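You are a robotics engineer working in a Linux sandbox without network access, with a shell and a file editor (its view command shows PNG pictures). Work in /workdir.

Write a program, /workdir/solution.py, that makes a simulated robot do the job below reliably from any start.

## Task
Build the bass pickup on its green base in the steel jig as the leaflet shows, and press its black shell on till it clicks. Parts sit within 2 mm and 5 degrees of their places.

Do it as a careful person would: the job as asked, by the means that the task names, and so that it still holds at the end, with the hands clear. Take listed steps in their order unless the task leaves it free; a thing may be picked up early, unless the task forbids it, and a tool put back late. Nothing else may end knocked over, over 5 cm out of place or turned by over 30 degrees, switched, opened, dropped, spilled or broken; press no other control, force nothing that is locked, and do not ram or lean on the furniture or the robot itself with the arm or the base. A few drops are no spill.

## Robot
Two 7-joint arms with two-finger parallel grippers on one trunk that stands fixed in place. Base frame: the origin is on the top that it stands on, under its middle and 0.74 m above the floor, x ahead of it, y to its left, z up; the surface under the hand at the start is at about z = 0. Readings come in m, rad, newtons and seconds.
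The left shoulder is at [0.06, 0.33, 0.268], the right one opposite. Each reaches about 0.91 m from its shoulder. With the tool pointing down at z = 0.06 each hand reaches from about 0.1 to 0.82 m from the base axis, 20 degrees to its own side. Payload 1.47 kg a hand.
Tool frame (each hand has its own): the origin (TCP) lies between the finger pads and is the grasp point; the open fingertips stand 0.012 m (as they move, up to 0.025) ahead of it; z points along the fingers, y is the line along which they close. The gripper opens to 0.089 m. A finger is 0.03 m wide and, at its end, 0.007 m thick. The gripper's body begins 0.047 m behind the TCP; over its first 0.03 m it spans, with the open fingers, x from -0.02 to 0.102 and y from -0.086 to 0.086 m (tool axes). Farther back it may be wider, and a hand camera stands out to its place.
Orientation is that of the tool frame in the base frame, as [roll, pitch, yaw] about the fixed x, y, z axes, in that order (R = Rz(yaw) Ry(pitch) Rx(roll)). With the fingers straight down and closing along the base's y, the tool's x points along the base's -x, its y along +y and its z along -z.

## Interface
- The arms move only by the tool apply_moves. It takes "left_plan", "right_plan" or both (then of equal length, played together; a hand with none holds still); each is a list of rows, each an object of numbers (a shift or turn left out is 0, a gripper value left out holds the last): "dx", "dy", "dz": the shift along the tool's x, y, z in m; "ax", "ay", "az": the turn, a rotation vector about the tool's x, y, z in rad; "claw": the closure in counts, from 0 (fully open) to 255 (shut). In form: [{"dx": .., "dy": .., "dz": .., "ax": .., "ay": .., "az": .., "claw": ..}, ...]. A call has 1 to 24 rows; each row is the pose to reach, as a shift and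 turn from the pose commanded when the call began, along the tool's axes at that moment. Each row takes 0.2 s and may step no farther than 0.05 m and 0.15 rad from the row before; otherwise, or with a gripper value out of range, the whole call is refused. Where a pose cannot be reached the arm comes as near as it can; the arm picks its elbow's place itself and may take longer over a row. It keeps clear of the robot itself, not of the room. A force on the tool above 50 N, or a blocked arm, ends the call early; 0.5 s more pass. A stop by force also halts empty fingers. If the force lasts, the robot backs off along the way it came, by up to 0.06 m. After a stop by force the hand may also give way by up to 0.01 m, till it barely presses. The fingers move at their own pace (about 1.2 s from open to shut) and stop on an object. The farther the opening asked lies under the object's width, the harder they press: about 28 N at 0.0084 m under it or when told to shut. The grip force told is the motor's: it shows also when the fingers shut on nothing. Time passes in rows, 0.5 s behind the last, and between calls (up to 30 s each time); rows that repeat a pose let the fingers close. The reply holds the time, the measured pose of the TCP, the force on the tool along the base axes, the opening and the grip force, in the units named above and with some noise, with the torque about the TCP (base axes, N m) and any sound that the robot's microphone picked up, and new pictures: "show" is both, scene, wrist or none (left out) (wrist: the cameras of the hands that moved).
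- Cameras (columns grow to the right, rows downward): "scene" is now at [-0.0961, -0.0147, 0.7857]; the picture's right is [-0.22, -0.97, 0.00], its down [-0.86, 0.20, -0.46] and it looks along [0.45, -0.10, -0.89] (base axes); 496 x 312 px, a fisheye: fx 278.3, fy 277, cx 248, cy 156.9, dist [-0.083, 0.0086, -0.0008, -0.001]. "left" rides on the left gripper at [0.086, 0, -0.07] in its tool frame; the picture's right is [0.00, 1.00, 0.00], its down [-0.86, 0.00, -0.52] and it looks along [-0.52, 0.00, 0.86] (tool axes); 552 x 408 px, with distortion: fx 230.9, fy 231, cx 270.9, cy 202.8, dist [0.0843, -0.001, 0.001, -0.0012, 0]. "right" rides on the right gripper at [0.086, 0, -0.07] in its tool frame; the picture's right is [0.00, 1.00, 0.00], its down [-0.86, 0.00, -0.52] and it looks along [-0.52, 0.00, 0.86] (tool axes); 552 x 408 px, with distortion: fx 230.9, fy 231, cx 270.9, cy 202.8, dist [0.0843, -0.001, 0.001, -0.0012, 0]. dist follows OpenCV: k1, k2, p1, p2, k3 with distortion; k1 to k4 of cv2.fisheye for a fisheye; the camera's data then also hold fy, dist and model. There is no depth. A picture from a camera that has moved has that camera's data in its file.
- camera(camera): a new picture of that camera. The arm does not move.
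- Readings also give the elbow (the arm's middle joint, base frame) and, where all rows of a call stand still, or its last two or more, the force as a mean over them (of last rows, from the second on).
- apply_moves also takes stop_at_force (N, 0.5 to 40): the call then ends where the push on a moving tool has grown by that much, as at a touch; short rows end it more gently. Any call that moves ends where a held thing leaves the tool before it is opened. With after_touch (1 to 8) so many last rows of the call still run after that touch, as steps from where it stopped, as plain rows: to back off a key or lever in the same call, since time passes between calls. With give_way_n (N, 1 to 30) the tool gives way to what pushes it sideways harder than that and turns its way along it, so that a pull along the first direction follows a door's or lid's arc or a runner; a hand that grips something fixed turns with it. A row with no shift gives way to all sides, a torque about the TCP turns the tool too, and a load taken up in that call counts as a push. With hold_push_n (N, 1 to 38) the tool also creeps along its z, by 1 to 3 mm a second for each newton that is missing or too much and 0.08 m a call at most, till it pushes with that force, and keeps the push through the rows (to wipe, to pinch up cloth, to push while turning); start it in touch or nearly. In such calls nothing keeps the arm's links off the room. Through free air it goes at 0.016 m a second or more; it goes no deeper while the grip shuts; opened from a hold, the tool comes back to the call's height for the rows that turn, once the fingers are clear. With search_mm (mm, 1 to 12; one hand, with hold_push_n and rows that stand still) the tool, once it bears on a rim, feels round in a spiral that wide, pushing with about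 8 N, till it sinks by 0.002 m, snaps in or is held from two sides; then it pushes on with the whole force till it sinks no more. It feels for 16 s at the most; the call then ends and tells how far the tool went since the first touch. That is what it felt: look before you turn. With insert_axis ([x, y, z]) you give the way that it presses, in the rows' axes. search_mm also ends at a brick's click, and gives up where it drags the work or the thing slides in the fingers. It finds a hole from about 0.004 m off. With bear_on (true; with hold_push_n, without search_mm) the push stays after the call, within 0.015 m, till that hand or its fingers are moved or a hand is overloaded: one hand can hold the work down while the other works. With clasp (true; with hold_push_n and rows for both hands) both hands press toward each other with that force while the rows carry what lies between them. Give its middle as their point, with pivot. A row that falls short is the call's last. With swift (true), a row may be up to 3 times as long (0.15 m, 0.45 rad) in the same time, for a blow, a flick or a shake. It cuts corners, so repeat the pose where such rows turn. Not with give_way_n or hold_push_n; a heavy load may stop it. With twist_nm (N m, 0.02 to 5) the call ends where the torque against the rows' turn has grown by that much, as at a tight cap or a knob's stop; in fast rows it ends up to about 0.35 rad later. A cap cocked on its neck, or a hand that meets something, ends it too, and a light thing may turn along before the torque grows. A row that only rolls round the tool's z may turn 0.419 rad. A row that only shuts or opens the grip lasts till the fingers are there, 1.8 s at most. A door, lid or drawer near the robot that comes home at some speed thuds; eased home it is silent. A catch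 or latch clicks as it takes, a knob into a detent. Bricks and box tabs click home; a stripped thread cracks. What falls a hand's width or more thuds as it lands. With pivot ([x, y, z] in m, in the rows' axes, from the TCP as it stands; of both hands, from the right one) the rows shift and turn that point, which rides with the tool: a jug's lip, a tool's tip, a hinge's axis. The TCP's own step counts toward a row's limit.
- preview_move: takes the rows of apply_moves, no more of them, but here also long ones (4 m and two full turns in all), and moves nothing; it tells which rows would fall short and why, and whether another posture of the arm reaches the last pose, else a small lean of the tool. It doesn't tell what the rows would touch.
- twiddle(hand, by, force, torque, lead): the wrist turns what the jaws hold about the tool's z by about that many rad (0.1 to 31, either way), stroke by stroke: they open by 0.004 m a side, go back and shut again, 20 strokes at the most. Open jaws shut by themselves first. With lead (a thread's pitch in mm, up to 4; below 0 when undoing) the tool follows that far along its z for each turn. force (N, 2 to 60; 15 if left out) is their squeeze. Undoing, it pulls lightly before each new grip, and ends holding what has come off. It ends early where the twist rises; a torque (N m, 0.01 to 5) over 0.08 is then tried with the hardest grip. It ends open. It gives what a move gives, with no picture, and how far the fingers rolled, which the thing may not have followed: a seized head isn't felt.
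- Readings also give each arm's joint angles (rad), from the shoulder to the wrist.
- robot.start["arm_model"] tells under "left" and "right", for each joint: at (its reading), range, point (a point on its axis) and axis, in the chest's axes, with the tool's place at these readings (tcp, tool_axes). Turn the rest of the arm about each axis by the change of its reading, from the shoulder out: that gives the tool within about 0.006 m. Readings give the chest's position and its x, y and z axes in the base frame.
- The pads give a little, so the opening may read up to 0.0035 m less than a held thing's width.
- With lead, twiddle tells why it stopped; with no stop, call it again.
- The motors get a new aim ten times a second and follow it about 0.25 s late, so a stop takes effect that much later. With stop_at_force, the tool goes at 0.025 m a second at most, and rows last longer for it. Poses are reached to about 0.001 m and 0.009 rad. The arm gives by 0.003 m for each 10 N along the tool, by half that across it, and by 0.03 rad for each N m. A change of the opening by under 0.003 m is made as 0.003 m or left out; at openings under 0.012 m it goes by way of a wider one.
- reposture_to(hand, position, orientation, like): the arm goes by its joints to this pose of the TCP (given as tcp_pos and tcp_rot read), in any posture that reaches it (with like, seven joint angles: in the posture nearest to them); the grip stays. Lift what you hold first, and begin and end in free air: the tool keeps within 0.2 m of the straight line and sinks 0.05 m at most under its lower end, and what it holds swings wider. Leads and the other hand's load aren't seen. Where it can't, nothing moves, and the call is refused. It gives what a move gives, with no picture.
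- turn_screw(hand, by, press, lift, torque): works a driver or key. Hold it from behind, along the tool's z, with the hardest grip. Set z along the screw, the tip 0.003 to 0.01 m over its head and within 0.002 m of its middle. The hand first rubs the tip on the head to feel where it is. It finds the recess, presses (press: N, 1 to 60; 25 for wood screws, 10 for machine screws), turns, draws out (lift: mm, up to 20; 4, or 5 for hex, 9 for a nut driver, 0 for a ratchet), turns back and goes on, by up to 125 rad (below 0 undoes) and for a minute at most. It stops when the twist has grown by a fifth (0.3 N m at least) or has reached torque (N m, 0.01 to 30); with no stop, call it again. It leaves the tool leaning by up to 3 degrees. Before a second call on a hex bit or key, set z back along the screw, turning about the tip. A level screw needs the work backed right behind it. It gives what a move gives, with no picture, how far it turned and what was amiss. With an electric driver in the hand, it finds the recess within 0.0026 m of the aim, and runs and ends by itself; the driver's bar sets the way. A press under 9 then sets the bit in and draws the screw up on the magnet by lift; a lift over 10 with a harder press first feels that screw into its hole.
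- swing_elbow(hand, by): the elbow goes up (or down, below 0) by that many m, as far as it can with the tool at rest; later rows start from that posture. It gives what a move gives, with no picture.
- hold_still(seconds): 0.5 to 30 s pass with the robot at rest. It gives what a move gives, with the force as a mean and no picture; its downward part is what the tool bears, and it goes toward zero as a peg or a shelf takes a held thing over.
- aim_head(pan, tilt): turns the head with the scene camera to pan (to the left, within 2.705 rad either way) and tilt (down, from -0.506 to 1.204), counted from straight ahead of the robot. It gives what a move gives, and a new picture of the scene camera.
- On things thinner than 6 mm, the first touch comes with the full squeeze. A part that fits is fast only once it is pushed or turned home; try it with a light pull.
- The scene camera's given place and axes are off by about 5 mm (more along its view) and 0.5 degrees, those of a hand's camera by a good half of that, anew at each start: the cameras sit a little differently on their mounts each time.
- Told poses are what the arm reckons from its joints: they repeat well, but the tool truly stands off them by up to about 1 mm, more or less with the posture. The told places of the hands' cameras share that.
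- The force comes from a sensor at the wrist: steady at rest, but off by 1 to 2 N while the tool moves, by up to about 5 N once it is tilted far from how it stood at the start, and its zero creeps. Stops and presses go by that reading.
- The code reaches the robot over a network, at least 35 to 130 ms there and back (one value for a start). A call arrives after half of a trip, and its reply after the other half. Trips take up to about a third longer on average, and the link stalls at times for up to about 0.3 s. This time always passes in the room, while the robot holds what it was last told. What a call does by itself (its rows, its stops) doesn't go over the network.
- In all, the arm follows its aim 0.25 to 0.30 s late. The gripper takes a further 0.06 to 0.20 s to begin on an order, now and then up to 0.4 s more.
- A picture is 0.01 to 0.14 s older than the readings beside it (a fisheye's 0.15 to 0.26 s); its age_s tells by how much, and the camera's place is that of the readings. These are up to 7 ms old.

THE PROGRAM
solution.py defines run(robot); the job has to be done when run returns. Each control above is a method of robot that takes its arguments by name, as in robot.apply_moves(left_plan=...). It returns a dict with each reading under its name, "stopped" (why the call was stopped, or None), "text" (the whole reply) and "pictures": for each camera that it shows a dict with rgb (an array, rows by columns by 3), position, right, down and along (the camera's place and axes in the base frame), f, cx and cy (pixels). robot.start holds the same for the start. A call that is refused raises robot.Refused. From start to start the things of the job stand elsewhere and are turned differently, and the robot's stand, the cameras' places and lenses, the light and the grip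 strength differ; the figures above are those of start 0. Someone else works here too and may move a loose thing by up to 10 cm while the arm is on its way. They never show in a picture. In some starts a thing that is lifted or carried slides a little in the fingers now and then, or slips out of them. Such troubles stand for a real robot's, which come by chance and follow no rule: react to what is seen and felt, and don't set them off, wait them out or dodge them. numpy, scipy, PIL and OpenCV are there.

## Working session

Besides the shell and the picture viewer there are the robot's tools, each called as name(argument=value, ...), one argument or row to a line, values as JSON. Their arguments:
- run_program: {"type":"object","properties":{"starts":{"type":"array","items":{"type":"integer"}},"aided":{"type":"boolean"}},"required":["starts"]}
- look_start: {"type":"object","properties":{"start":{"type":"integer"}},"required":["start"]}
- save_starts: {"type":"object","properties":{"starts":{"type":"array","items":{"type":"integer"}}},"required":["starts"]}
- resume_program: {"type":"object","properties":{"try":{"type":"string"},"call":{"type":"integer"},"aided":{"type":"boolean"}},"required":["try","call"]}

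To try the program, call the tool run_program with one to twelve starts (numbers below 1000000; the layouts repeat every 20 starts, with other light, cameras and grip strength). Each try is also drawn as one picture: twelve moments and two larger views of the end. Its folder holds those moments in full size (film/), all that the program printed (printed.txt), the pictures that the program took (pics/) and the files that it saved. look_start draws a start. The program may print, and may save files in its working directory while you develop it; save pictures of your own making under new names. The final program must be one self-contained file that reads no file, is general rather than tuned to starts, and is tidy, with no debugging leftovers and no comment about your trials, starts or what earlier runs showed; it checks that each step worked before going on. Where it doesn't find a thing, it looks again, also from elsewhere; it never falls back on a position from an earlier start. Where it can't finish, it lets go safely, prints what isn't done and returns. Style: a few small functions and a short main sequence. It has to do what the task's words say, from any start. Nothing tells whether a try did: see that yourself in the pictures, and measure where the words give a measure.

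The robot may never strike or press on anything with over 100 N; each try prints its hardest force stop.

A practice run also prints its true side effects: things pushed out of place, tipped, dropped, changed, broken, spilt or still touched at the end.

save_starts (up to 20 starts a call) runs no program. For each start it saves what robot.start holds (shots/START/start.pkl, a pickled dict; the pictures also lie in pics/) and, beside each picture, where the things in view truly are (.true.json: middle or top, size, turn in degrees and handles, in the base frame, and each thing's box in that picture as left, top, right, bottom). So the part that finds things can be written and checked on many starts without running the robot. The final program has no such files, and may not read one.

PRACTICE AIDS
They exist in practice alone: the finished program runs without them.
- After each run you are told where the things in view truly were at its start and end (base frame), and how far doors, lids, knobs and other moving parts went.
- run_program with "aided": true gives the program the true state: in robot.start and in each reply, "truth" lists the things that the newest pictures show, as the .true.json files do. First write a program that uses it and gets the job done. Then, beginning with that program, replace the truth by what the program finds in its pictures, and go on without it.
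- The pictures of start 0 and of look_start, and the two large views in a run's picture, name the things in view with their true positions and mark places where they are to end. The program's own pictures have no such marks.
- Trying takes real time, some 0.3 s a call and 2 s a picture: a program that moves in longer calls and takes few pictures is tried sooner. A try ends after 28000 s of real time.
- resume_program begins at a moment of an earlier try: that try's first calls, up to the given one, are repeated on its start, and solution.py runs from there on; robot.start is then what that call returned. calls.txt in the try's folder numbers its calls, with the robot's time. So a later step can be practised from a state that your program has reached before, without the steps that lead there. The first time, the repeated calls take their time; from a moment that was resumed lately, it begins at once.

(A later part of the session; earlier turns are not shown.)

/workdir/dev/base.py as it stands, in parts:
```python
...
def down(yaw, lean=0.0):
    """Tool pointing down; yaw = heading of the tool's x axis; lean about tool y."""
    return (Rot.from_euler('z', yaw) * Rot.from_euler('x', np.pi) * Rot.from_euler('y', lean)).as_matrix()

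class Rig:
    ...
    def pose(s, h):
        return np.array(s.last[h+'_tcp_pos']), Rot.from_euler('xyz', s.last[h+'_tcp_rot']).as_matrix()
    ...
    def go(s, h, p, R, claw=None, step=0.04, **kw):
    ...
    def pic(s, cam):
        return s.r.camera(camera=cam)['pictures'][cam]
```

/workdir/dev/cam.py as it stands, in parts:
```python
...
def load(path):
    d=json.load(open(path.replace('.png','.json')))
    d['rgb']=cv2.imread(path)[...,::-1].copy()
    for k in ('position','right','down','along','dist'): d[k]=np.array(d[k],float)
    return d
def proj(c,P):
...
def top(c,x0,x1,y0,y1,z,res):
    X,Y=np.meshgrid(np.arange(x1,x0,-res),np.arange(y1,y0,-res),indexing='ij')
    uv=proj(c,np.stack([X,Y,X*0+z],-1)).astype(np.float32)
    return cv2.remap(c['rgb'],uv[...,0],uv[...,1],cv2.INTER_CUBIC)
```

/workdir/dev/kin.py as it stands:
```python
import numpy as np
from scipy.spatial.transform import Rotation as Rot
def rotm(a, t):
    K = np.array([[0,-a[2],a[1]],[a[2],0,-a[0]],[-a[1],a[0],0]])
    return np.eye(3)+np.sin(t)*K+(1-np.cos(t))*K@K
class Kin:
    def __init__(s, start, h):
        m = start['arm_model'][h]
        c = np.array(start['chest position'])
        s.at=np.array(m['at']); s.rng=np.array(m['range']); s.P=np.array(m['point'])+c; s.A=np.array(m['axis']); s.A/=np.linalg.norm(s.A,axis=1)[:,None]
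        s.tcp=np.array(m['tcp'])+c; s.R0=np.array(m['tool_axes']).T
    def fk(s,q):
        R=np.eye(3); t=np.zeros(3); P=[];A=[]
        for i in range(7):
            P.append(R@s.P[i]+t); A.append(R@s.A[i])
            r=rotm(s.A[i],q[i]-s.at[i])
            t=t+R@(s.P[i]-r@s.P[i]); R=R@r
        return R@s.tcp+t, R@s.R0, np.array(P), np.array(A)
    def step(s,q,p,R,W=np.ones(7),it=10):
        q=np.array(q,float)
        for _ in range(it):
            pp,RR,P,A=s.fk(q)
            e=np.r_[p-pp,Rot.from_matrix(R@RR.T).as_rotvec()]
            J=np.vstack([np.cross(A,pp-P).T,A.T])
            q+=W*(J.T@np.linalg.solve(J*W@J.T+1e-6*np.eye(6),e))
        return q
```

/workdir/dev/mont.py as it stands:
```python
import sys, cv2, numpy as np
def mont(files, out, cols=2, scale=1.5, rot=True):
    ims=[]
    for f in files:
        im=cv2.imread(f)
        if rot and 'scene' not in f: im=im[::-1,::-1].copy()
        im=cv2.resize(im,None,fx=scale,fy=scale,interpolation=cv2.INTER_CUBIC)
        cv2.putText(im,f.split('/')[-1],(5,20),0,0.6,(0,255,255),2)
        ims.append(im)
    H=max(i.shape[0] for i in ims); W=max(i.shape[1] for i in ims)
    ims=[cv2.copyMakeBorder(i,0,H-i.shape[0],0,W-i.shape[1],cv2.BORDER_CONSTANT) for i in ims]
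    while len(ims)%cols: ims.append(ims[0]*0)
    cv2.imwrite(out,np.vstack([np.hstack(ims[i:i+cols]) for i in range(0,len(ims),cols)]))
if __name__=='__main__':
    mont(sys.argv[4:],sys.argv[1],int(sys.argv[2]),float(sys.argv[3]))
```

View /workdir/tmp/a.png

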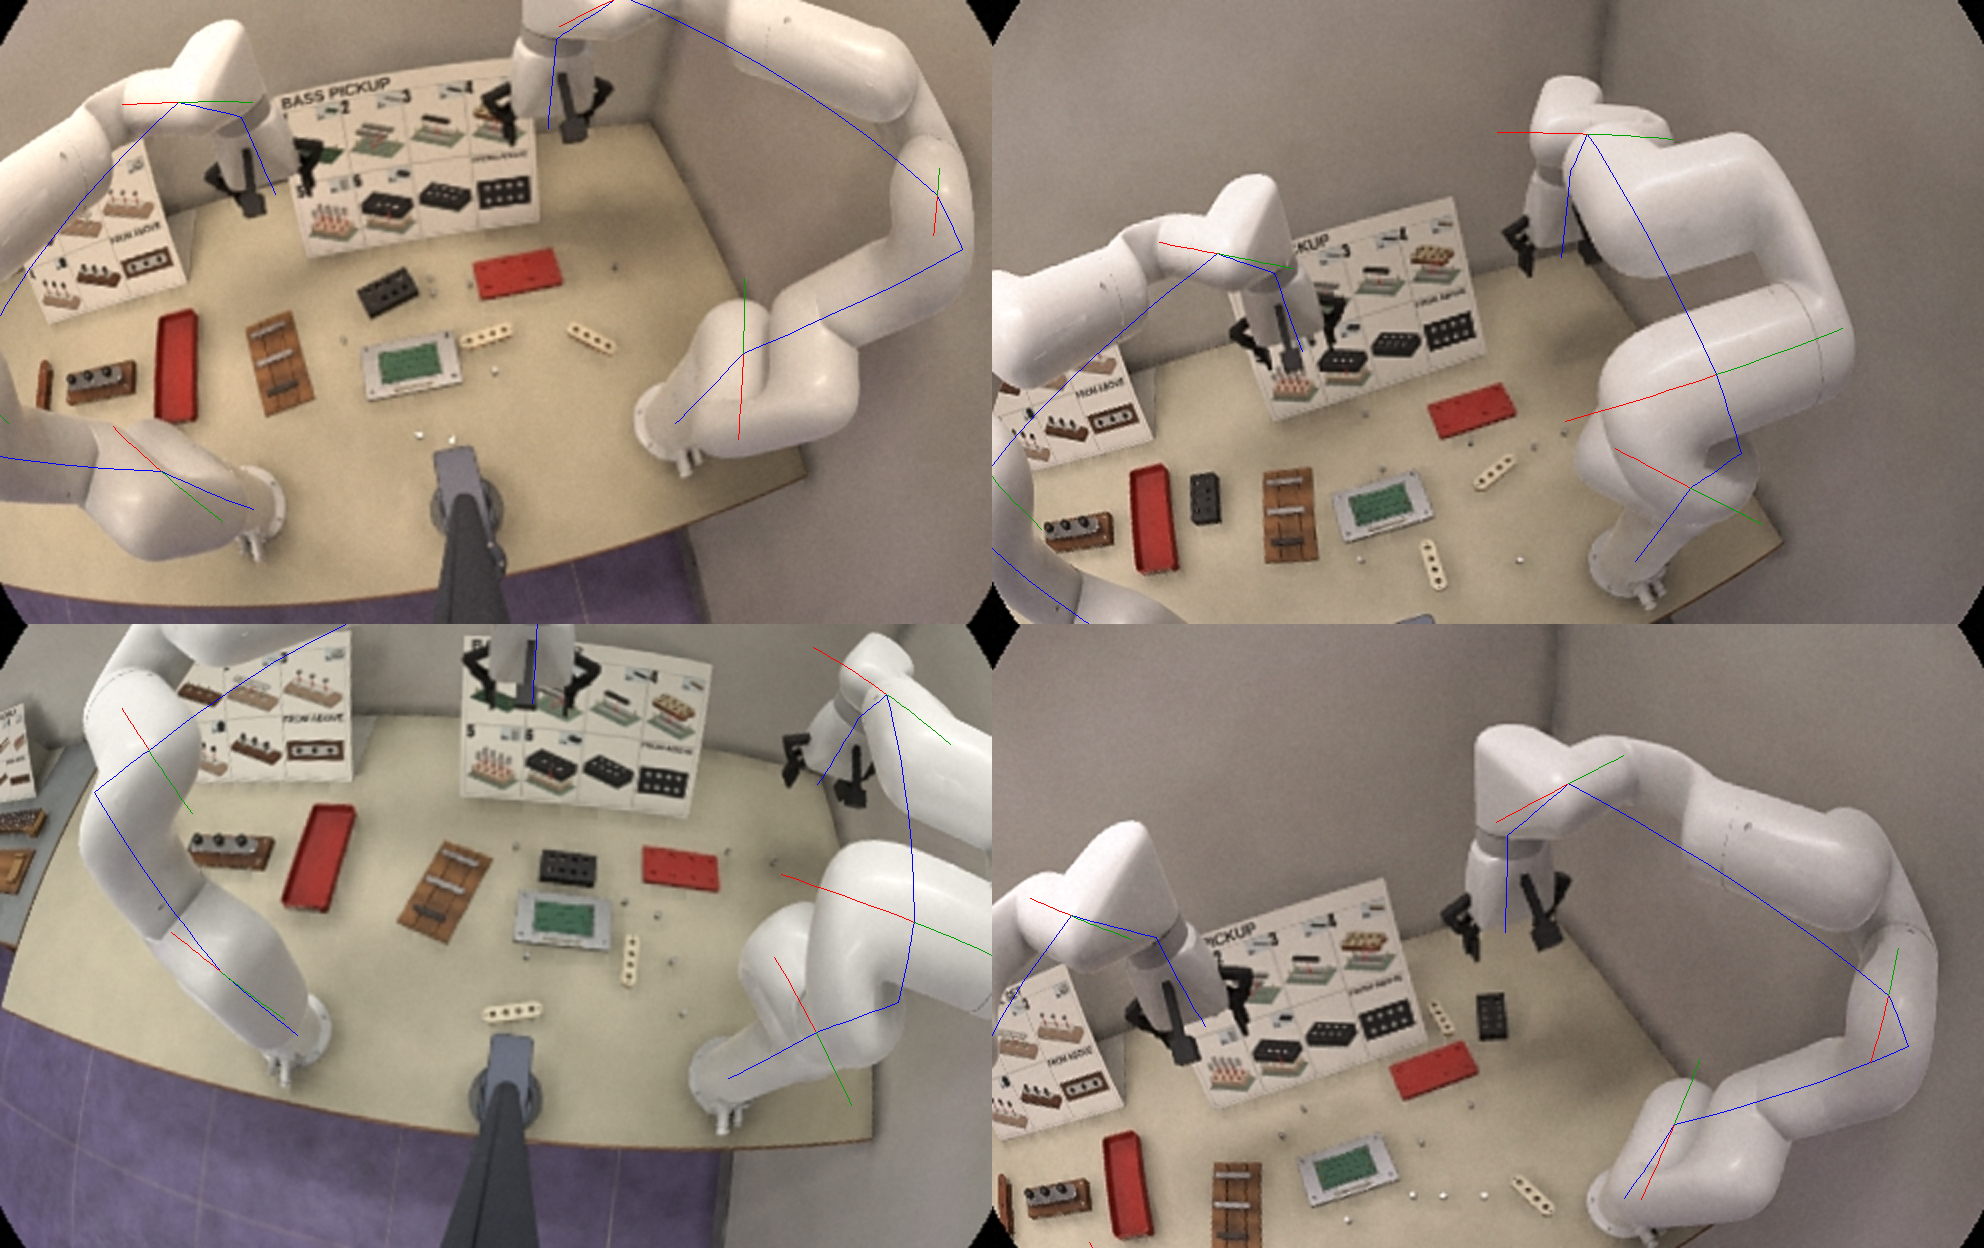

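```bash
cd /workdir; cat > dev/ex2.py <<'EOF'
import time
def run(robot):
    g = Rig(robot); K={h:Kin(robot.start,h) for h in ('left','right')}
    g.go('left', [0.3,0.2,0.2], down(np.pi))
    # right arm: posture
    k=K['right']; q=np.array(g.last['right_joint angles']); p,R=g.pose('right')
    q0=np.array([0.3,-0.4,0.0,2.2,0,1.3,-2.8]); q1=k.step(q0,p,R,it=30); print('like',q1)
    t=g.last['t']
    g.last=robot.reposture_to(hand='right',position=list(p),orientation=list(g.last['right_tcp_rot']),like=list(q1)); print(g.last['text'][:60], g.last['t']-t, g.last['right_joint angles'], g.last['right_elbow'], g.last['stopped'])
    # accuracy
    for tgt in ([0.24,0.14,0.08],[0.26,0.1,0.07]):
        for i in range(5):
            g.go('left',tgt,down(np.pi))
        g.last=robot.hold_still(seconds=1); print(g.last['left_tcp_pos'],g.last['left_tcp_rot'])
        g.last=robot.hold_still(seconds=1); print(g.last['left_tcp_pos'],g.last['left_tcp_rot'])
    # fingertips
    for claw in (0,60,120,160,200,225,255):
        g.go('left',[0.42,0.2,0.08],down(np.pi),claw=claw)
        g.go('left',[0.42,0.2,0.034],down(np.pi),claw=claw)
        g.last=robot.apply_moves(left_plan=[{'claw':claw}]*3)
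        g.pic('left')
        r=g.go('left',[0.42,0.2,0.0],down(np.pi),step=0.002,stop_at_force=3)
        print('claw',claw,r['left_width'],r['left_tcp_pos'],r['left_ft_force'])
    print(r['text'])
    g.go('left',[0.42,0.2,0.12],down(np.pi),claw=0)
    for yaw in (np.pi,np.pi-0.8,np.pi/2,0.8,0.0):
        for z in (0.12,0.055):
            g.go('left',[0.241,0.04,z],down(yaw)); g.pic('left')
        g.go('left',[0.241,0.04,0.12],down(yaw))
    g.go('left',[0.3,0.04,0.2],down(0,-0.5)); g.pic('left')
    g.go('left',[0.25,0.2,0.25],down(1.0,-0.7)); g.pic('left')
    print(robot.preview_move(left_plan=[{'dz':0.5}])['text'])
    print(robot.preview_move(left_plan=[{'dz':0.05}]))
EOF
cat dev/base.py dev/kin.py dev/ex2.py > solution.py
```

```text
(no output)
```

run_program(
  starts=[0],
)

```text
start 0: the program ran to its end; ended at 82 s after 83 calls; force stops 0; side effects: none; picture: runs/004_start0/film.png
truly, at the start (base frame, m): ferrite bar middle [0.239, 0.249, 0.018], turned -79.0 degrees; keeper bar middle [0.293, 0.259, 0.018], turned -79.0 degrees; keeper bar middle [0.347, 0.269, 0.018], turned -79.0 degrees; pickup coil middle [0.263, -0.085, 0.006], turned 97.0 degrees; pickup coil middle [0.223, -0.245, 0.006], turned 47.0 degrees; pole piece middle [0.361, -0.078, 0.008], turned -6.0 degrees; pole piece middle [0.358, -0.017, 0.008], turned 5.0 degrees; pole piece middle [0.305, 0.14, 0.008], turned 64.0 degrees; pole piece middle [0.387, -0.016, 0.008], turned 164.0 degrees; pole piece middle [0.343, -0.327, 0.008], turned 2.0 degrees; pickup shell middle [0.374, 0.057, 0.011], turned 108.0 degrees; pole stand middle [0.366, -0.16, 0.006], turned -90.0 degrees; leaflet middle [0.571, -0.02, 0.133], turned -93.0 degrees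; ribbed board middle [0.293, 0.259, 0.007], turned -79.0 degrees; pickup base middle [0.241, 0.04, 0.023], turned -90.0 degrees; scrap tray middle [0.316, 0.46, 0.014], turned -90.0 degrees
truly, at the end (base frame, m): ferrite bar middle [0.239, 0.249, 0.018], turned -79.0 degrees; keeper bar middle [0.293, 0.259, 0.018], turned -79.0 degrees; keeper bar middle [0.347, 0.269, 0.018], turned -79.0 degrees; pickup coil middle [0.263, -0.085, 0.006], turned 97.0 degrees; pickup coil middle [0.223, -0.245, 0.006], turned 47.0 degrees; pole piece middle [0.126, 0.045, 0.008], turned -139.0 degrees; pole piece middle [0.361, -0.078, 0.008], turned -6.0 degrees; pole piece middle [0.109, -0.001, 0.008], turned 3.0 degrees; pole piece middle [0.358, -0.017, 0.008], turned 5.0 degrees; pole piece middle [0.387, -0.016, 0.008], turned 164.0 degrees; pole piece middle [0.202, -0.085, 0.008], turned 21.0 degrees; pole piece middle [0.343, -0.327, 0.008], turned 2.0 degrees; pickup shell middle [0.374, 0.057, 0.011], turned 108.0 degrees; pickup base middle [0.241, 0.04, 0.023], turned -90.0 degrees; ribbed board middle [0.293, 0.259, 0.007], turned -79.0 degrees; pole stand middle [0.366, -0.16, 0.006], turned -90.0 degrees
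[2.265, -0.738, -1.23, 2.588, -0.829, 1.035, -3.061] el [0.2158, 0.4401, 0.4969] None
left go [0.241 0.04  0.055] err [0.2 0.7 0.6] [0.29 0.09 0.07] F [0.4, 0.6, 0.4] w 0.0889 q [2.452, -0.707, -1.527, 2.62, -1.011, 0.874, -2.969] el [0.2391, 0.409, 0.492] None
left go [0.241 0.04  0.12 ] err [-0.5  0.5 -0.3] [-0.29 -0.21  0.13] F [0.5, 0.4, 0.4] w 0.0889 q [2.276, -0.784, -1.236, 2.594, -0.871, 1.061, -3.03] el [0.2239, 0.4459, 0.4881] None
left go [0.241 0.04  0.12 ] err [-1.9 -0.4  0.3] [ 0.05  0.08 21.54] F [0.3, 0.3, 0.4] w 0.0889 q [2.766, -2.014, -1.117, 2.505, -1.491, 2.19, -3.058] el [0.3329, 0.3872, 0.1629] None
left go [0.241 0.04  0.055] err [-2.7 -0.1 64. ] [1.500e-01 1.000e-02 2.108e+01] F [0.4, 0.1, 0.6] w 0.0889 q [2.765, -2.014, -1.121, 2.506, -1.492, 2.189, -3.065] el [0.3329, 0.3872, 0.1629] None
left go [0.241 0.04  0.12 ] err [-2.9 -1.1  0.1] [1.500e-01 1.000e-02 2.108e+01] F [0.4, 0.0, 0.2] w 0.0889 q [2.77, -2.011, -1.117, 2.503, -1.489, 2.187, -3.061] el [0.3331, 0.3859, 0.1641] None
left go [0.241 0.04  0.12 ] err [-3.9 -1.   0.3] [ 0.48 -0.34 66.41] F [0.2, 0.3, 0.3] w 0.0889 q [2.784, -2.019, -1.112, 2.499, -1.491, 2.206, -3.061] el [0.333, 0.382, 0.1621] None
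left go [0.241 0.04  0.055] err [-4.8 -0.7 65. ] [ 0.45 -0.29 66.29] F [0.3, 0.1, 0.4] w 0.0889 q [2.784, -2.018, -1.112, 2.501, -1.489, 2.204, -3.06] el [0.333, 0.382, 0.1621] None
left go [0.241 0.04  0.12 ] err [-6.2 -1.6  1.3] [ 0.25 -0.56 66.12] F [0.3, 0.0, 0.5] w 0.0889 q [2.789, -2.011, -1.11, 2.503, -1.489, 2.203, -3.058] el [0.3339, 0.3812, 0.164] None
left go [0.3  0.04 0.2 ] err [-65.2  -1.6 -78.8] [ 16.82 -25.89  64.62] F [0.4, 0.1, 0.1] w 0.0889 q [2.789, -2.012, -1.11, 2.503, -1.487, 2.203, -3.058] el [0.3339, 0.3812, 0.164] None
left go [0.25 0.2  0.25] err [ -16.7 -159.  -125.8] [ 35.36 -19.26   8.53] F [0.3, 0.2, 0.3] w 0.0889 q [2.78, -2.014, -1.101, 2.513, -1.477, 2.201, -3.056] el [0.3338, 0.383, 0.1641] None
left hand would fall short: row 1 (row 1: joint 2, 7 at its end (1 is at the shoulder); short by 0.491 m and 0.0 rad; another posture of the arm reaches the last pose)
{'stopped': None, 'text': 'left hand would fall short: row 1 (row 1: joint 2, 7 at its end (1 is at the shoulder); short by 0.041 m and 0.0 rad; another posture of the arm reaches the last pose)', 'left hand would fall short': 'row 1 (row 1: joint 2, 7 at its end (1 is at the shoulder); short by 0.041 m and 0.0 rad; another posture of the arm reaches the last pose)', 'pictures': {}}
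```

```bash
cd /workdir; head -60 runs/004_start0/printed.txt | sed -e 's/ el \[.*\]//' | cut -c1-230 | grep -v "0.08 *\] err\|0.034\] err"; cat runs/004_start0/calls.txt | head -30 | tr '\n' ';'; ls runs/004_start0/pics | grep png | tr '\n' ' '
```

```text
left go [0.3 0.2 0.2] err [-0.2  0.1 -0.2] [-0.03 -0.17 -0.03] F [0.2, 0.2, 0.1] w 0.0889 q [0.665, -0.696, -0.152, 2.714, -0.11, 1.117, -2.545] None
like [ 0.32141958 -0.33395263  0.02108689  2.22134346  0.00777273  1.25401525
 -2.80431408]
t: 3.2
left_tcp_pos: [0.3003, 0.2, 0.2]
left_tcp_rot: [-3.14 1.8000000000000003 [0.319, -0.335, 0.024, 2.224, 0.009, 1.251, -2.806] [0.0149, -0.3432, 0.5622] None
[0.2395, 0.1405, 0.0799] [3.141, 0.0, 3.142]
[0.2395, 0.1405, 0.0799] [3.141, 0.0, 3.142]
left go [0.26 0.1  0.07] err [ 0.1 -1.1 -0.3] [0.09 0.11 0.02] F [-0.2, 0.1, 0.1] w 0.0889 q [0.84, -0.237, 0.019, 2.817, 0.007, 0.564, -2.29] None
left go [0.26 0.1  0.07] err [0.1 0.2 0.5] [-0.44  0.17  0.02] F [0.0, 0.3, -0.1] w 0.0889 q [0.841, -0.248, 0.01, 2.824, 0.017, 0.56, -2.304] None
left go [0.26 0.1  0.07] err [0.  0.1 0.4] [ 0.03 -0.52 -0.03] F [0.0, 0.2, 0.0] w 0.0889 q [0.838, -0.248, 0.023, 2.827, 0.0, 0.559, -2.283] None
left go [0.26 0.1  0.07] err [-0.1  0.1 -0.5] [0.09 0.   0.03] F [-0.1, 0.0, -0.1] w 0.0889 q [0.84, -0.241, 0.017, 2.82, 0.007, 0.562, -2.292] None
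left go [0.26 0.1  0.07] err [-0.2  0.1 -0.6] [0.09 0.   0.03] F [-0.1, 0.2, 0.0] w 0.0889 q [0.84, -0.241, 0.017, 2.82, 0.007, 0.562, -2.292] None
[0.2599, 0.1001, 0.0695] [3.14, 0.0, -3.141]
[0.2599, 0.1001, 0.0695] [3.14, 0.0, -3.141]
left go [0.42 0.2  0.  ] err [ 0.1 -0.4 12.2] [-0.02  0.   -0.09] F [0.0, -0.1, 0.9] w 0.0889 q [0.595, 0.188, -0.23, 2.567, 0.113, 0.393, -2.88] stopped in row 14 (left hand): the force on the tool changed by as much as was asked
claw 0 0.0889 [0.4201, 0.1996, 0.0122] [0.0, -0.1, 0.9]
left go [0.42 0.2  0.  ] err [ 0.5 -0.2 19.4] [ 0.03 -0.   -0.21] F [0.2, 0.2, 0.9] w 0.0681 q [0.585, 0.166, -0.223, 2.567, 0.091, 0.414, -2.866] stopped in row 9 (left hand): the force on the tool changed by as much as was asked
claw 60 0.0681 [0.4205, 0.1998, 0.0194] [0.2, 0.2, 0.9]
left go [0.42 0.2  0.  ] err [ 0.2 -0.3 23.4] [ 0.09  0.17 -0.21] F [0.1, 0.5, 0.6] w 0.0468 q [0.574, 0.152, -0.215, 2.566, 0.077, 0.433, -2.854] stopped in row 7 (left hand): the force on the tool changed by as much as was asked
claw 120 0.0468 [0.4202, 0.1997, 0.0234] [0.1, 0.5, 0.6]
left go [0.42 0.2  0.  ] err [ 0.  -0.6 24.9] [-0.38  0.   -0.21] F [0.1, 0.3, 1.0] w 0.0328 q [0.557, 0.145, -0.199, 2.569, 0.087, 0.429, -2.866] stopped in row 7 (left hand): the force on the tool changed by as much as was asked
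claw 160 0.0328 [0.42, 0.1994, 0.0249] [0.1, 0.3, 1.0]
left go [0.42 0.2  0.  ] err [ 0.2 -0.3 25.5] [0.09 0.17 0.21] F [0.0, 0.5, 0.6] w 0.0187 q [0.548, 0.145, -0.192, 2.564, 0.065, 0.438, -2.84] stopped in row 7 (left hand): the force on the tool changed by as much as was asked; th
claw 200 0.0187 [0.4202, 0.1997, 0.0255] [0.0, 0.5, 0.6]
left go [0.42 0.2  0.  ] err [ 0.  -0.3 25.2] [-0.03  0.   -0.26] F [-0.1, 0.3, 0.6] w 0.0109 q [0.536, 0.145, -0.18, 2.567, 0.061, 0.433, -2.843] stopped in row 6 (left hand): the force on the tool changed by as much as was asked
claw 225 0.0109 [0.42, 0.1997, 0.0252] [-0.1, 0.3, 0.6]
left go [0.42 0.2  0.  ] err [ 0.2 -0.5 24.3] [ 0.03  0.23 -0.21] F [-0.2, 0.4, 0.9] w 0.0 q [0.522, 0.148, -0.166, 2.564, 0.059, 0.435, -2.841] stopped in row 7 (left hand): the force on the tool changed by as much as was asked; 
claw 255 0.0 [0.4202, 0.1995, 0.0243] [-0.2, 0.4, 0.9]
t: 58.7
left_tcp_pos: [0.4202, 0.1995, 0.0243]
left_tcp_rot: [3.141, -0.004, 3.138]
left_ft_force: [-0.2, 0.4, 0.9]
left_torque: [-0.04, 0.03, 0.01]
left_width: 0.0
left_grip_force: 22.8
left_joint angles: [0.522, 0.148, -0.166, 2.564, 0.059, 0.435, -2.841]
left_elbow: [0.1459, 0.29, 0.55]
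right_tcp_pos: [0.4167, -0.2012, 0.2823]
right_tcp_rot: [3.14, 0.002, -3.138]
right_ft_force: [0.2, 0.0, 0.2]
1 1.4 s apply_moves;2 3.2 s reposture_to;3 4.7 s apply_moves;4 5.5 s apply_moves;5 6.3 s apply_moves;6 7.1 s apply_moves;7 7.9 s apply_moves;8 9.5 s hold_still;9 11.1 s hold_still;10 12.1 s apply_moves;11 12.9 s apply_moves;12 13.7 s apply_moves;13 14.6 s apply_moves;14 15.4 s apply_moves;15 16.9 s hold_still;16 18.5 s hold_still;17 20.3 s apply_moves;18 21.3 s apply_moves;19 22.5 s apply_moves;20 22.6 s camera;21 25.9 s apply_moves;22 26.9 s apply_moves;23 27.9 s apply_moves;24 29.1 s apply_moves;25 29.2 s camera;26 31.7 s apply_moves;27 32.7 s apply_moves;28 33.8 s apply_moves;29 35.0 s apply_moves;30 35.0 s camera;000_left.png 000_right.png 000_scene.png 024_left.png 030_left.png 036_left.png 042_left.png 048_left.png 054_left.png 060_left.png 065_left.png 067_left.png 071_left.png 073_left.png 076_left.png 079_left.png 082_left.png 084_left.png 088_left.png 090_left.png 093_left.png 095_left.png 
```

```bash
cd /workdir; P=runs/004_start0/pics; python3 dev/mont.py tmp/a.png 3 1.1 $P/024_left.png $P/042_left.png $P/054_left.png $P/067_left.png $P/073_left.png $P/079_left.png; python3 - <<'EOF'
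import sys; sys.path.insert(0,'/workdir/dev')
from cam import *
ims=[]
for f in ['003_start0/pics/017_left.png','003_start0/pics/013_left.png','004_start0/pics/067_left.png','004_start0/pics/079_left.png']:
    c=load('/workdir/runs/'+f)
    im=top(c,0.241-0.05,0.241+0.05,0.04-0.075,0.04+0.075,0.018,0.00016)
    im=(255*(im/255.)**0.7).astype(np.uint8)
    ims.append(im)
cv2.imwrite('/workdir/tmp/b.png',np.vstack([np.hstack(ims[:2]),np.hstack(ims[2:])])[...,::-1])
EOF
```

```text
(no output)
```

View /workdir/tmp/a.png

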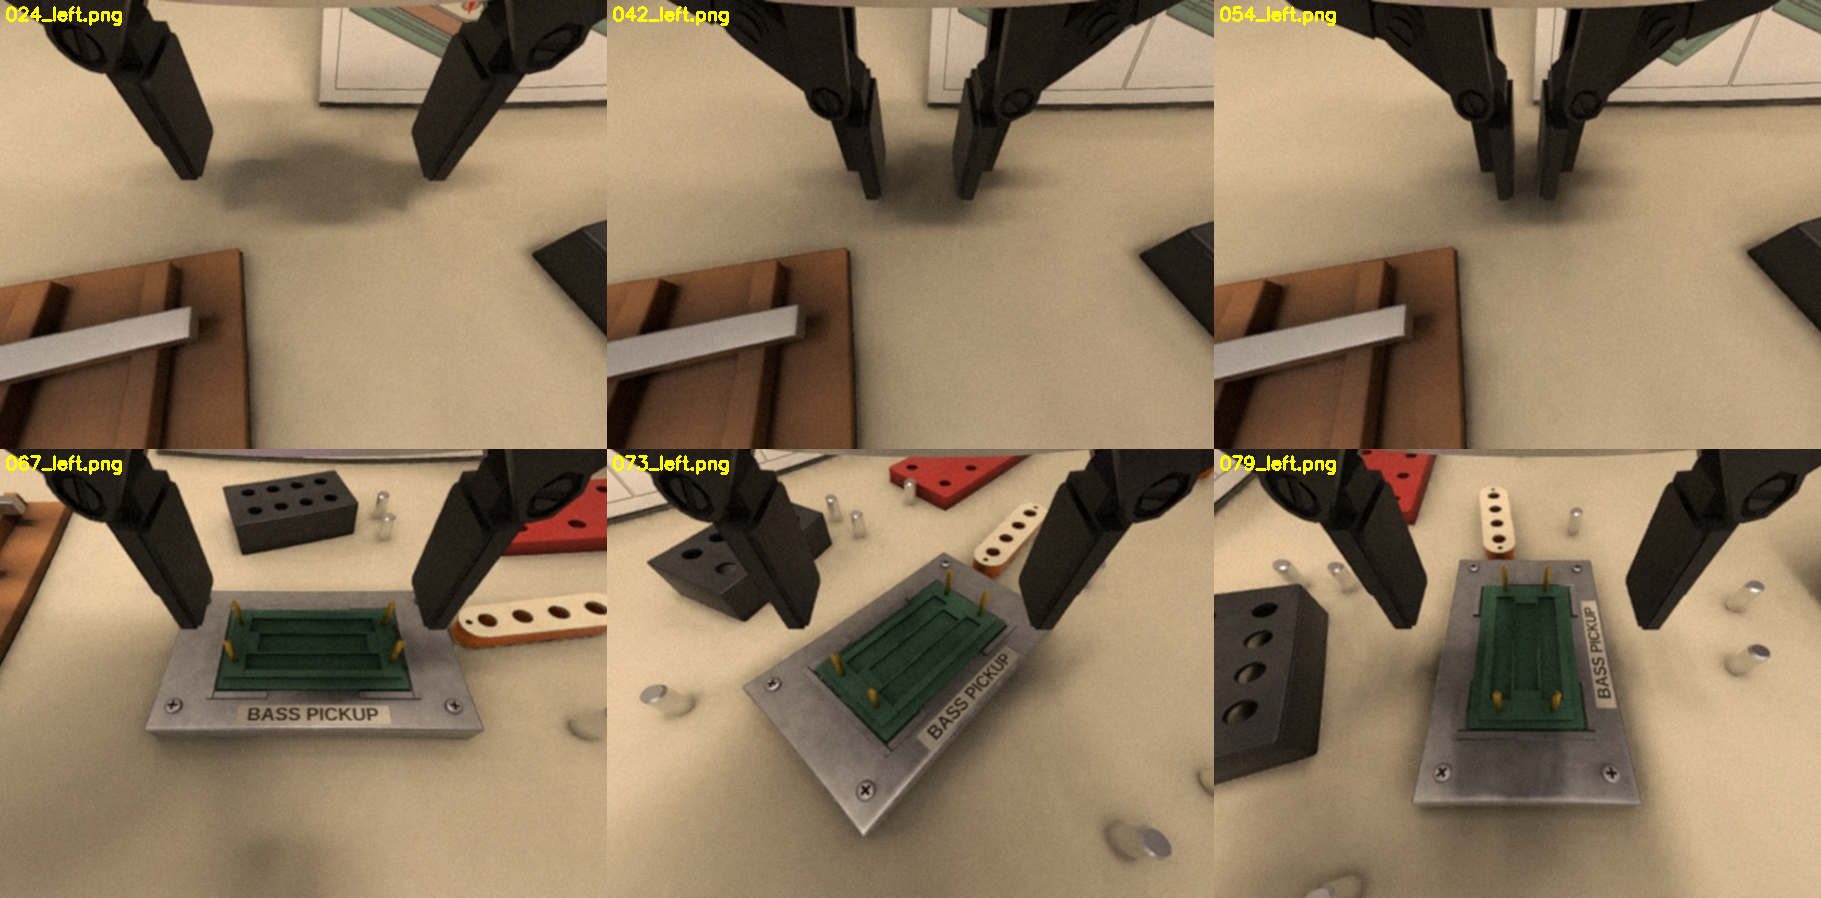

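View /workdir/tmp/b.png

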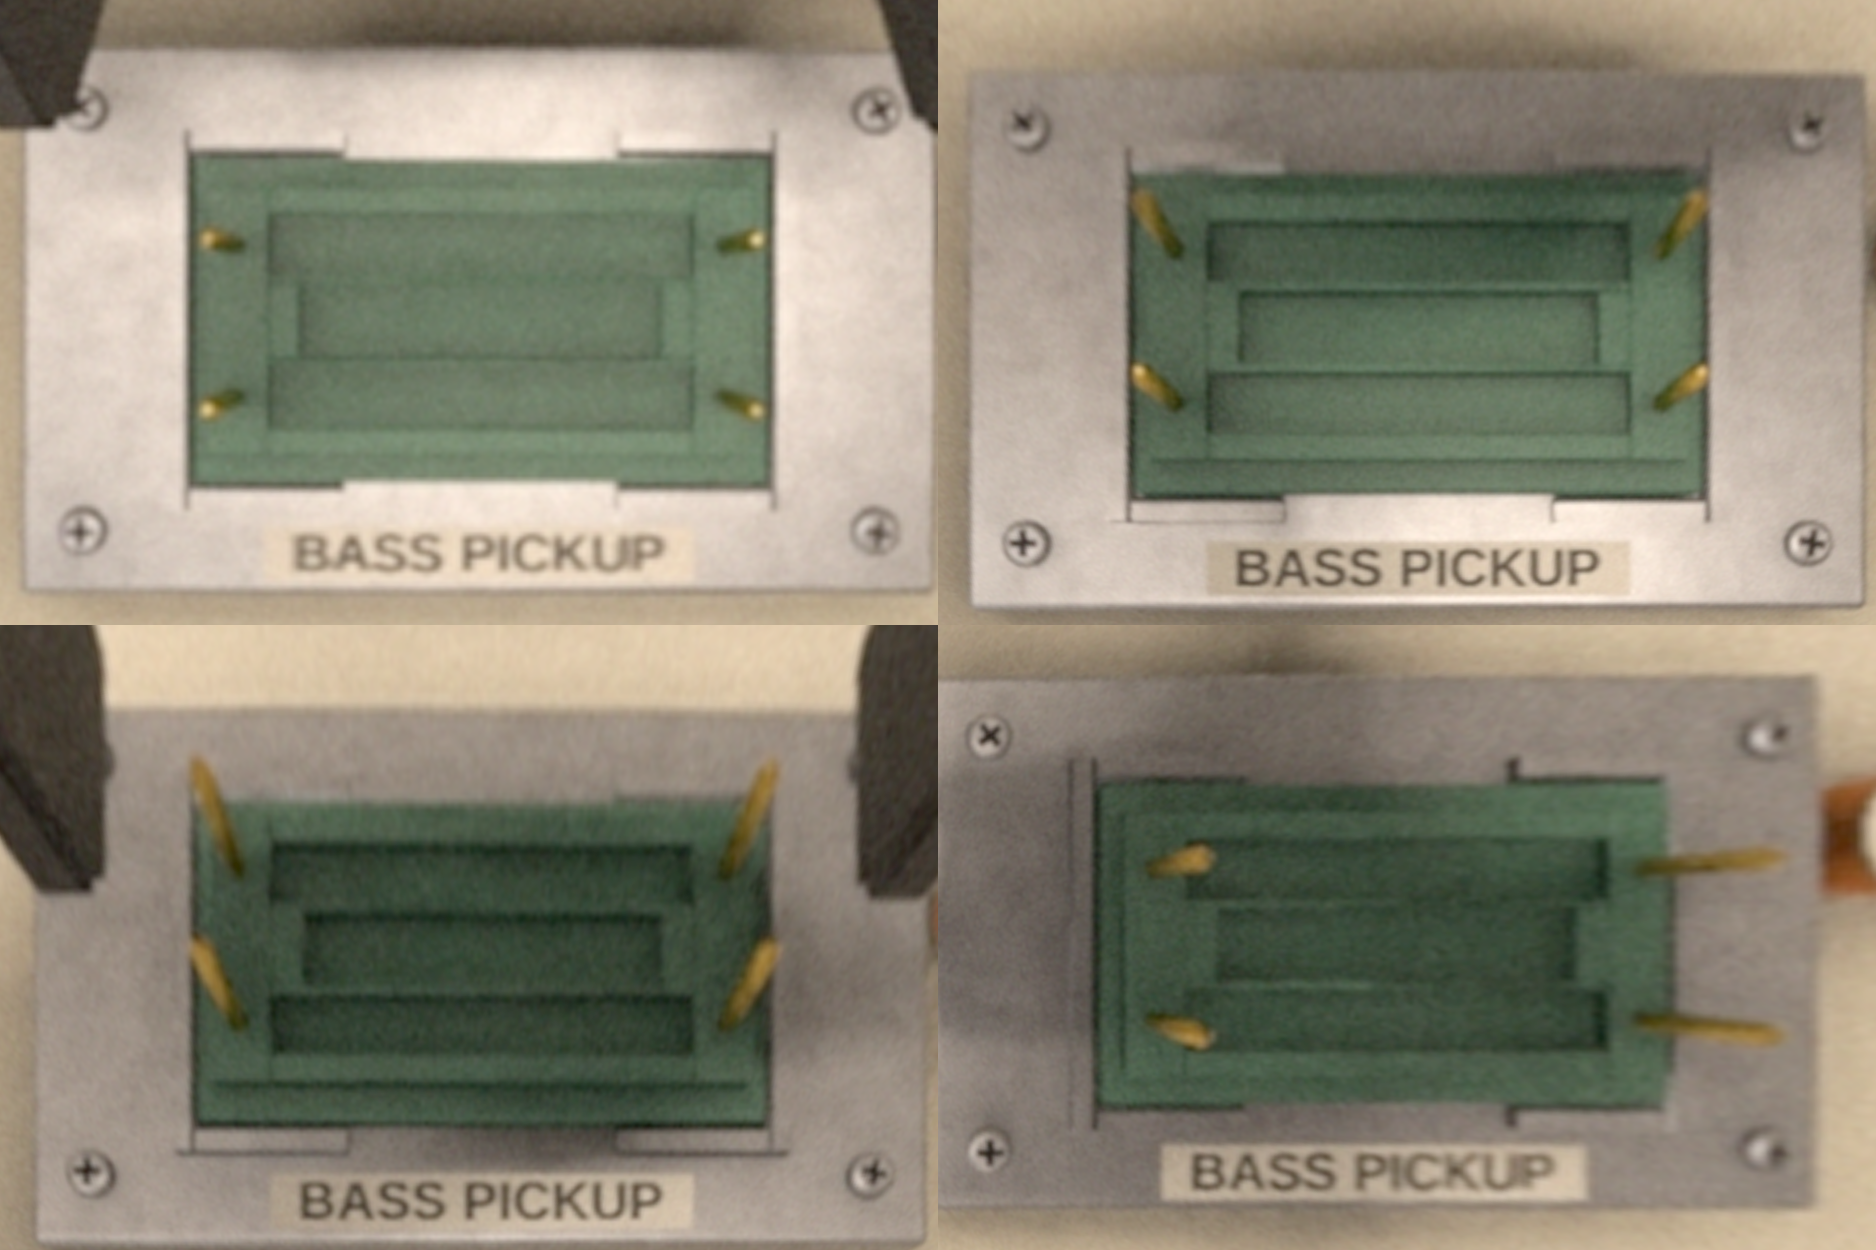

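```bash
cd /workdir; mkdir -p src; cat > src/00_head.py <<'EOF'
"""Build the bass pickup in its jig: keeper bars, ferrite bar, coils, pole pieces, shell."""
import cv2
import numpy as np
from scipy.spatial.transform import Rotation

MM = 0.001
UP = np.array([0.0, 0.0, 1.0])


class Trouble(Exception):
    """A step did not work out."""


def turn(vector):
    return Rotation.from_rotvec(vector).as_matrix()


def frame(position, yaw=0.0, axes=None):
    pose = np.eye(4)
    pose[:3, :3] = turn(yaw * UP) if axes is None else axes
    pose[:3, 3] = position
    return pose


def downward(position, yaw, lean=0.0):
    """Tool pose with the fingers down and the camera's side toward yaw."""
    return frame(position, axes=turn(yaw * UP) @ turn([np.pi, 0, 0]) @ turn([0, lean, 0]))


def shifted(pose, shift):
    return frame(pose[:3, 3] + shift, axes=pose[:3, :3])


def carry(pose, points):
    return np.asarray(points) @ pose[:3, :3].T + pose[:3, 3]


def heading(pose):
    return np.arctan2(pose[1, 0], pose[0, 0])


def step_between(a, b):
    """Shift and turn from pose a to pose b, in a's axes."""
    step = np.linalg.inv(a) @ b
    return np.r_[step[:3, 3], Rotation.from_matrix(step[:3, :3]).as_rotvec()]


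def stepped(pose, step):
    return pose @ frame(step[:3], axes=turn(step[3:]))


EOF
cat > src/10_arm.py <<'EOF'
# ---------------------------------------------------------------- arms

# Balls round the upright arm: the joint that carries each, its place from the shoulder, its radius.
ARM_BALLS = np.array([
    [0, 0, 0, -.21, .055], [0, 0, 0, -.14, .05], [0, 0, 0, -.07, .05], [1, 0, 0, 0, .055],
    [2, 0, .07, 0, .052], [2, 0, .06, .07, .05], [2, 0, .01, .12, .052], [2, 0, 0, .18, .048],
    [3, .02, 0, .24, .05], [3, .052, -.01, .293, .055], [4, .052, -.07, .293, .052],
    [4, .01, -.07, .34, .05], [4, -.025, -.04, .385, .05], [4, -.025, 0, .41, .048],
    [5, -.025, 0, .48, .045], [5, -.025, -.02, .55, .045], [5, -.025, -.05, .63, .04],
    [6, -.025, 0, .635, .042], [6, -.095, 0, .635, .042], [6, -.101, 0, .70, .042]])
# Balls round the shut hand, in the tool frame; the first column spreads them with the opening.
HAND_BALLS = np.array([
    [0, 0, 0, -.135, .042], [0, 0, .018, -.085, .032], [0, 0, -.018, -.085, .032],
    [0, .086, 0, -.077, .024], [0, .06, 0, -.115, .018],
    [.4, 0, .028, -.042, .022], [-.4, 0, -.028, -.042, .022],
    [.5, 0, .01, -.012, .015], [-.5, 0, -.01, -.012, .015]])
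FULL_OPENING = 0.089


def tip_reach(opening):
    """How far the fingertips stand ahead of the TCP at this opening."""
    return -0.0297 + np.sqrt(0.055 ** 2 - (opening / 2 - 0.009) ** 2)


class Chain:
    """Kinematics of one arm, for many postures at once."""

    def __init__(self, start, side):
        model, chest = start["arm_model"][side], np.array(start["chest position"])
        self.limits = np.array(model["range"])
        self.points, self.axes = np.array(model["point"]) + chest, np.array(model["axis"])
        upright = self.links(-np.array([model["at"]]))[0]
        self.tool = upright[7] @ frame(model["tcp"] + chest, axes=np.array(model["tool_axes"]).T)
        self.points = np.array([carry(t, p) for t, p in zip(upright, self.points)])
        self.axes = np.array([t[:3, :3] @ a for t, a in zip(upright, self.axes)])
        self.shoulder = self.points[0]

    def links(self, q):
        links = [np.tile(np.eye(4), (len(q), 1, 1))]
        for point, axis, angles in zip(self.points, self.axes, q.T):
            joint = links[0].copy()
            joint[:, :3, :3] = turn(angles[:, None] * axis)
            joint[:, :3, 3] = point - joint[:, :3, :3] @ point
            links.append(links[-1] @ joint)
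        return np.stack(links, 1)

    def tools(self, q):
        return self.links(q)[:, 7] @ self.tool

    def solve(self, q, goals, rounds=25):
        """The postures next to q that reach the goals, and whether they do."""
        for _ in range(rounds):
            links = self.links(q)
            tool = links[:, 7] @ self.tool
            twist = Rotation.from_matrix(goals[..., :3, :3] @ tool[:, :3, :3].mT).as_rotvec()
            miss = np.c_[goals[..., :3, 3] - tool[:, :3, 3], twist * 0.3]
            axes = np.einsum("njab,jb->nja", links[:, :7, :3, :3], self.axes)
            points = np.einsum("njab,jb->nja", links[:, :7, :3, :3], self.points) + links[:, :7, :3, 3]
            rates = np.concatenate([np.cross(axes, tool[:, None, :3, 3] - points), axes * 0.3], 2)
            change = (rates @ np.linalg.solve(rates.mT @ rates + 1e-5 * np.eye(6), miss[..., None]))[..., 0]
            q = q + change / np.maximum(1, 2.5 * np.abs(change).max(1, keepdims=True))
        return q, np.abs(miss).max(1) < 0.5 * MM

    def postures(self, goal):
        """Postures with the elbow up that reach the goal, swung to either side."""
        sense, way = self.axes[0, 2], goal[:3, 3] - self.shoulder
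        swing, lean = (g.ravel() for g in np.meshgrid(np.linspace(-2.4, 2.4, 13), [-0.6, -0.2, 0.2, 0.6]))
        bearing = np.arctan2(way[1], way[0])
        seeds = np.tile([0, 0, 0, 2.2, 0, 0.8, 0.0], (len(swing), 1))
        seeds[:, 0], seeds[:, 1], seeds[:, 2] = sense * (bearing - swing), lean, sense * swing
        seeds[:, 6] = sense * np.angle(np.exp(1j * (bearing - heading(goal))))
        q, reached = self.solve(seeds, goal)
        q = (q + np.pi / 2 * (self.limits[:, 0] > -1.7) * -1 + np.pi) % (2 * np.pi) - np.pi + np.pi / 2 * (self.limits[:, 0] > -1.7)
        return q[reached & (self.slack(q) > 0.06)]

    def slack(self, q):
        return np.minimum(q - self.limits[:, 0], self.limits[:, 1] - q).min(-1)

    def balls(self, q, opening):
        links = self.links(q)
        owners = links[:, ARM_BALLS[:, 0].astype(int)]
        arm = np.einsum("nsab,sb->nsa", owners[..., :3, :3], ARM_BALLS[:, 1:4] + self.shoulder) + owners[..., :3, 3]
        tool = links[:, 7] @ self.tool
        hand = (HAND_BALLS[:, 1:4] + np.outer(HAND_BALLS[:, 0], [0, opening, 0])) @ tool[:, :3, :3].mT
        return np.concatenate([arm, hand + tool[:, None, :3, 3]], 1), np.r_[ARM_BALLS[:, 4], HAND_BALLS[:, 4]]


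EOF
python3 - <<'EOF'
import sys,pickle,re,numpy as np,cv2,time
sys.path.insert(0,'/workdir/dev')
from cam import *
exec(open('/workdir/src/00_head.py').read()+open('/workdir/src/10_arm.py').read())
np.set_printoptions(precision=3,suppress=True,linewidth=150)
ims=[]
for s in (0,11,6,16):
    d=pickle.load(open(f'/workdir/shots/{s}/start.pkl','rb'))
    c=d['pictures']['scene']; S=2
    im=cv2.resize(c['rgb'],None,fx=S,fy=S,interpolation=cv2.INTER_CUBIC)
    for h in ('left','right'):
        k=Chain(d,h); C,r=k.balls(np.array([d[h+'_joint angles']]),0.089)
        for cc,rr in zip(C[0],r):
            v=cc-c['position']; D=np.linalg.norm(v); v/=D; a=np.cross(v,[0,1,0.1]); a/=np.linalg.norm(a); b=np.cross(v,a)
            t=np.linspace(0,6.3,30)[:,None]
            uv=((proj(c,cc+rr*(a*np.cos(t)+b*np.sin(t)))+.5)*S).astype(np.int32); cv2.polylines(im,[uv],False,(0,0,255),1)
    ims.append(im)
cv2.imwrite('/workdir/tmp/a.png',np.vstack([np.hstack(ims[:2]),np.hstack(ims[2:])])[...,::-1])
t=time.time(); q=k.postures(downward([0.3,-0.1,0.1],2.0)); print(time.time()-t, len(q)); print(q[::4])
for w in (.0889,.0681,.0468,.0328,.0187,.0109,0): print(w,tip_reach(w))
EOF
```

```text
0.013991117477416992 45
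[[ 2.873  0.465 -2.066  2.673  0.587  0.794 -1.677]
 [ 1.089 -0.253 -0.338  2.702 -0.132  0.683 -1.137]
 [-0.009 -0.335  0.807  2.692  0.369  0.72  -1.513]
 [ 2.891  0.452 -2.083  2.675  0.569  0.786 -1.664]
 [ 1.121 -0.256 -0.372  2.702 -0.146  0.684 -1.126]
 [-0.095 -0.367  0.897  2.688  0.43   0.737 -1.559]
 [ 1.779 -0.452 -1.058  2.675 -0.568  0.786 -0.808]
 [ 0.358 -0.262  0.424  2.702  0.168  0.686 -1.362]
 [-1.527  0.363  2.254  2.688 -0.423  0.735 -0.918]
 [ 1.696 -0.401 -0.972  2.682 -0.489  0.756 -0.868]
 [-0.167 -0.401  0.972  2.683  0.49   0.756 -1.604]
 [-1.817  0.283  2.557  2.699 -0.243  0.696 -1.053]]
0.0889 0.01235112959243782
0.0681 0.019264247160555834
0.0468 0.023381446852925928
0.0328 0.024799908256803515
0.0187 0.025298886352361712
0.0109 0.025185312242894272
0 0.024558639865002143
```

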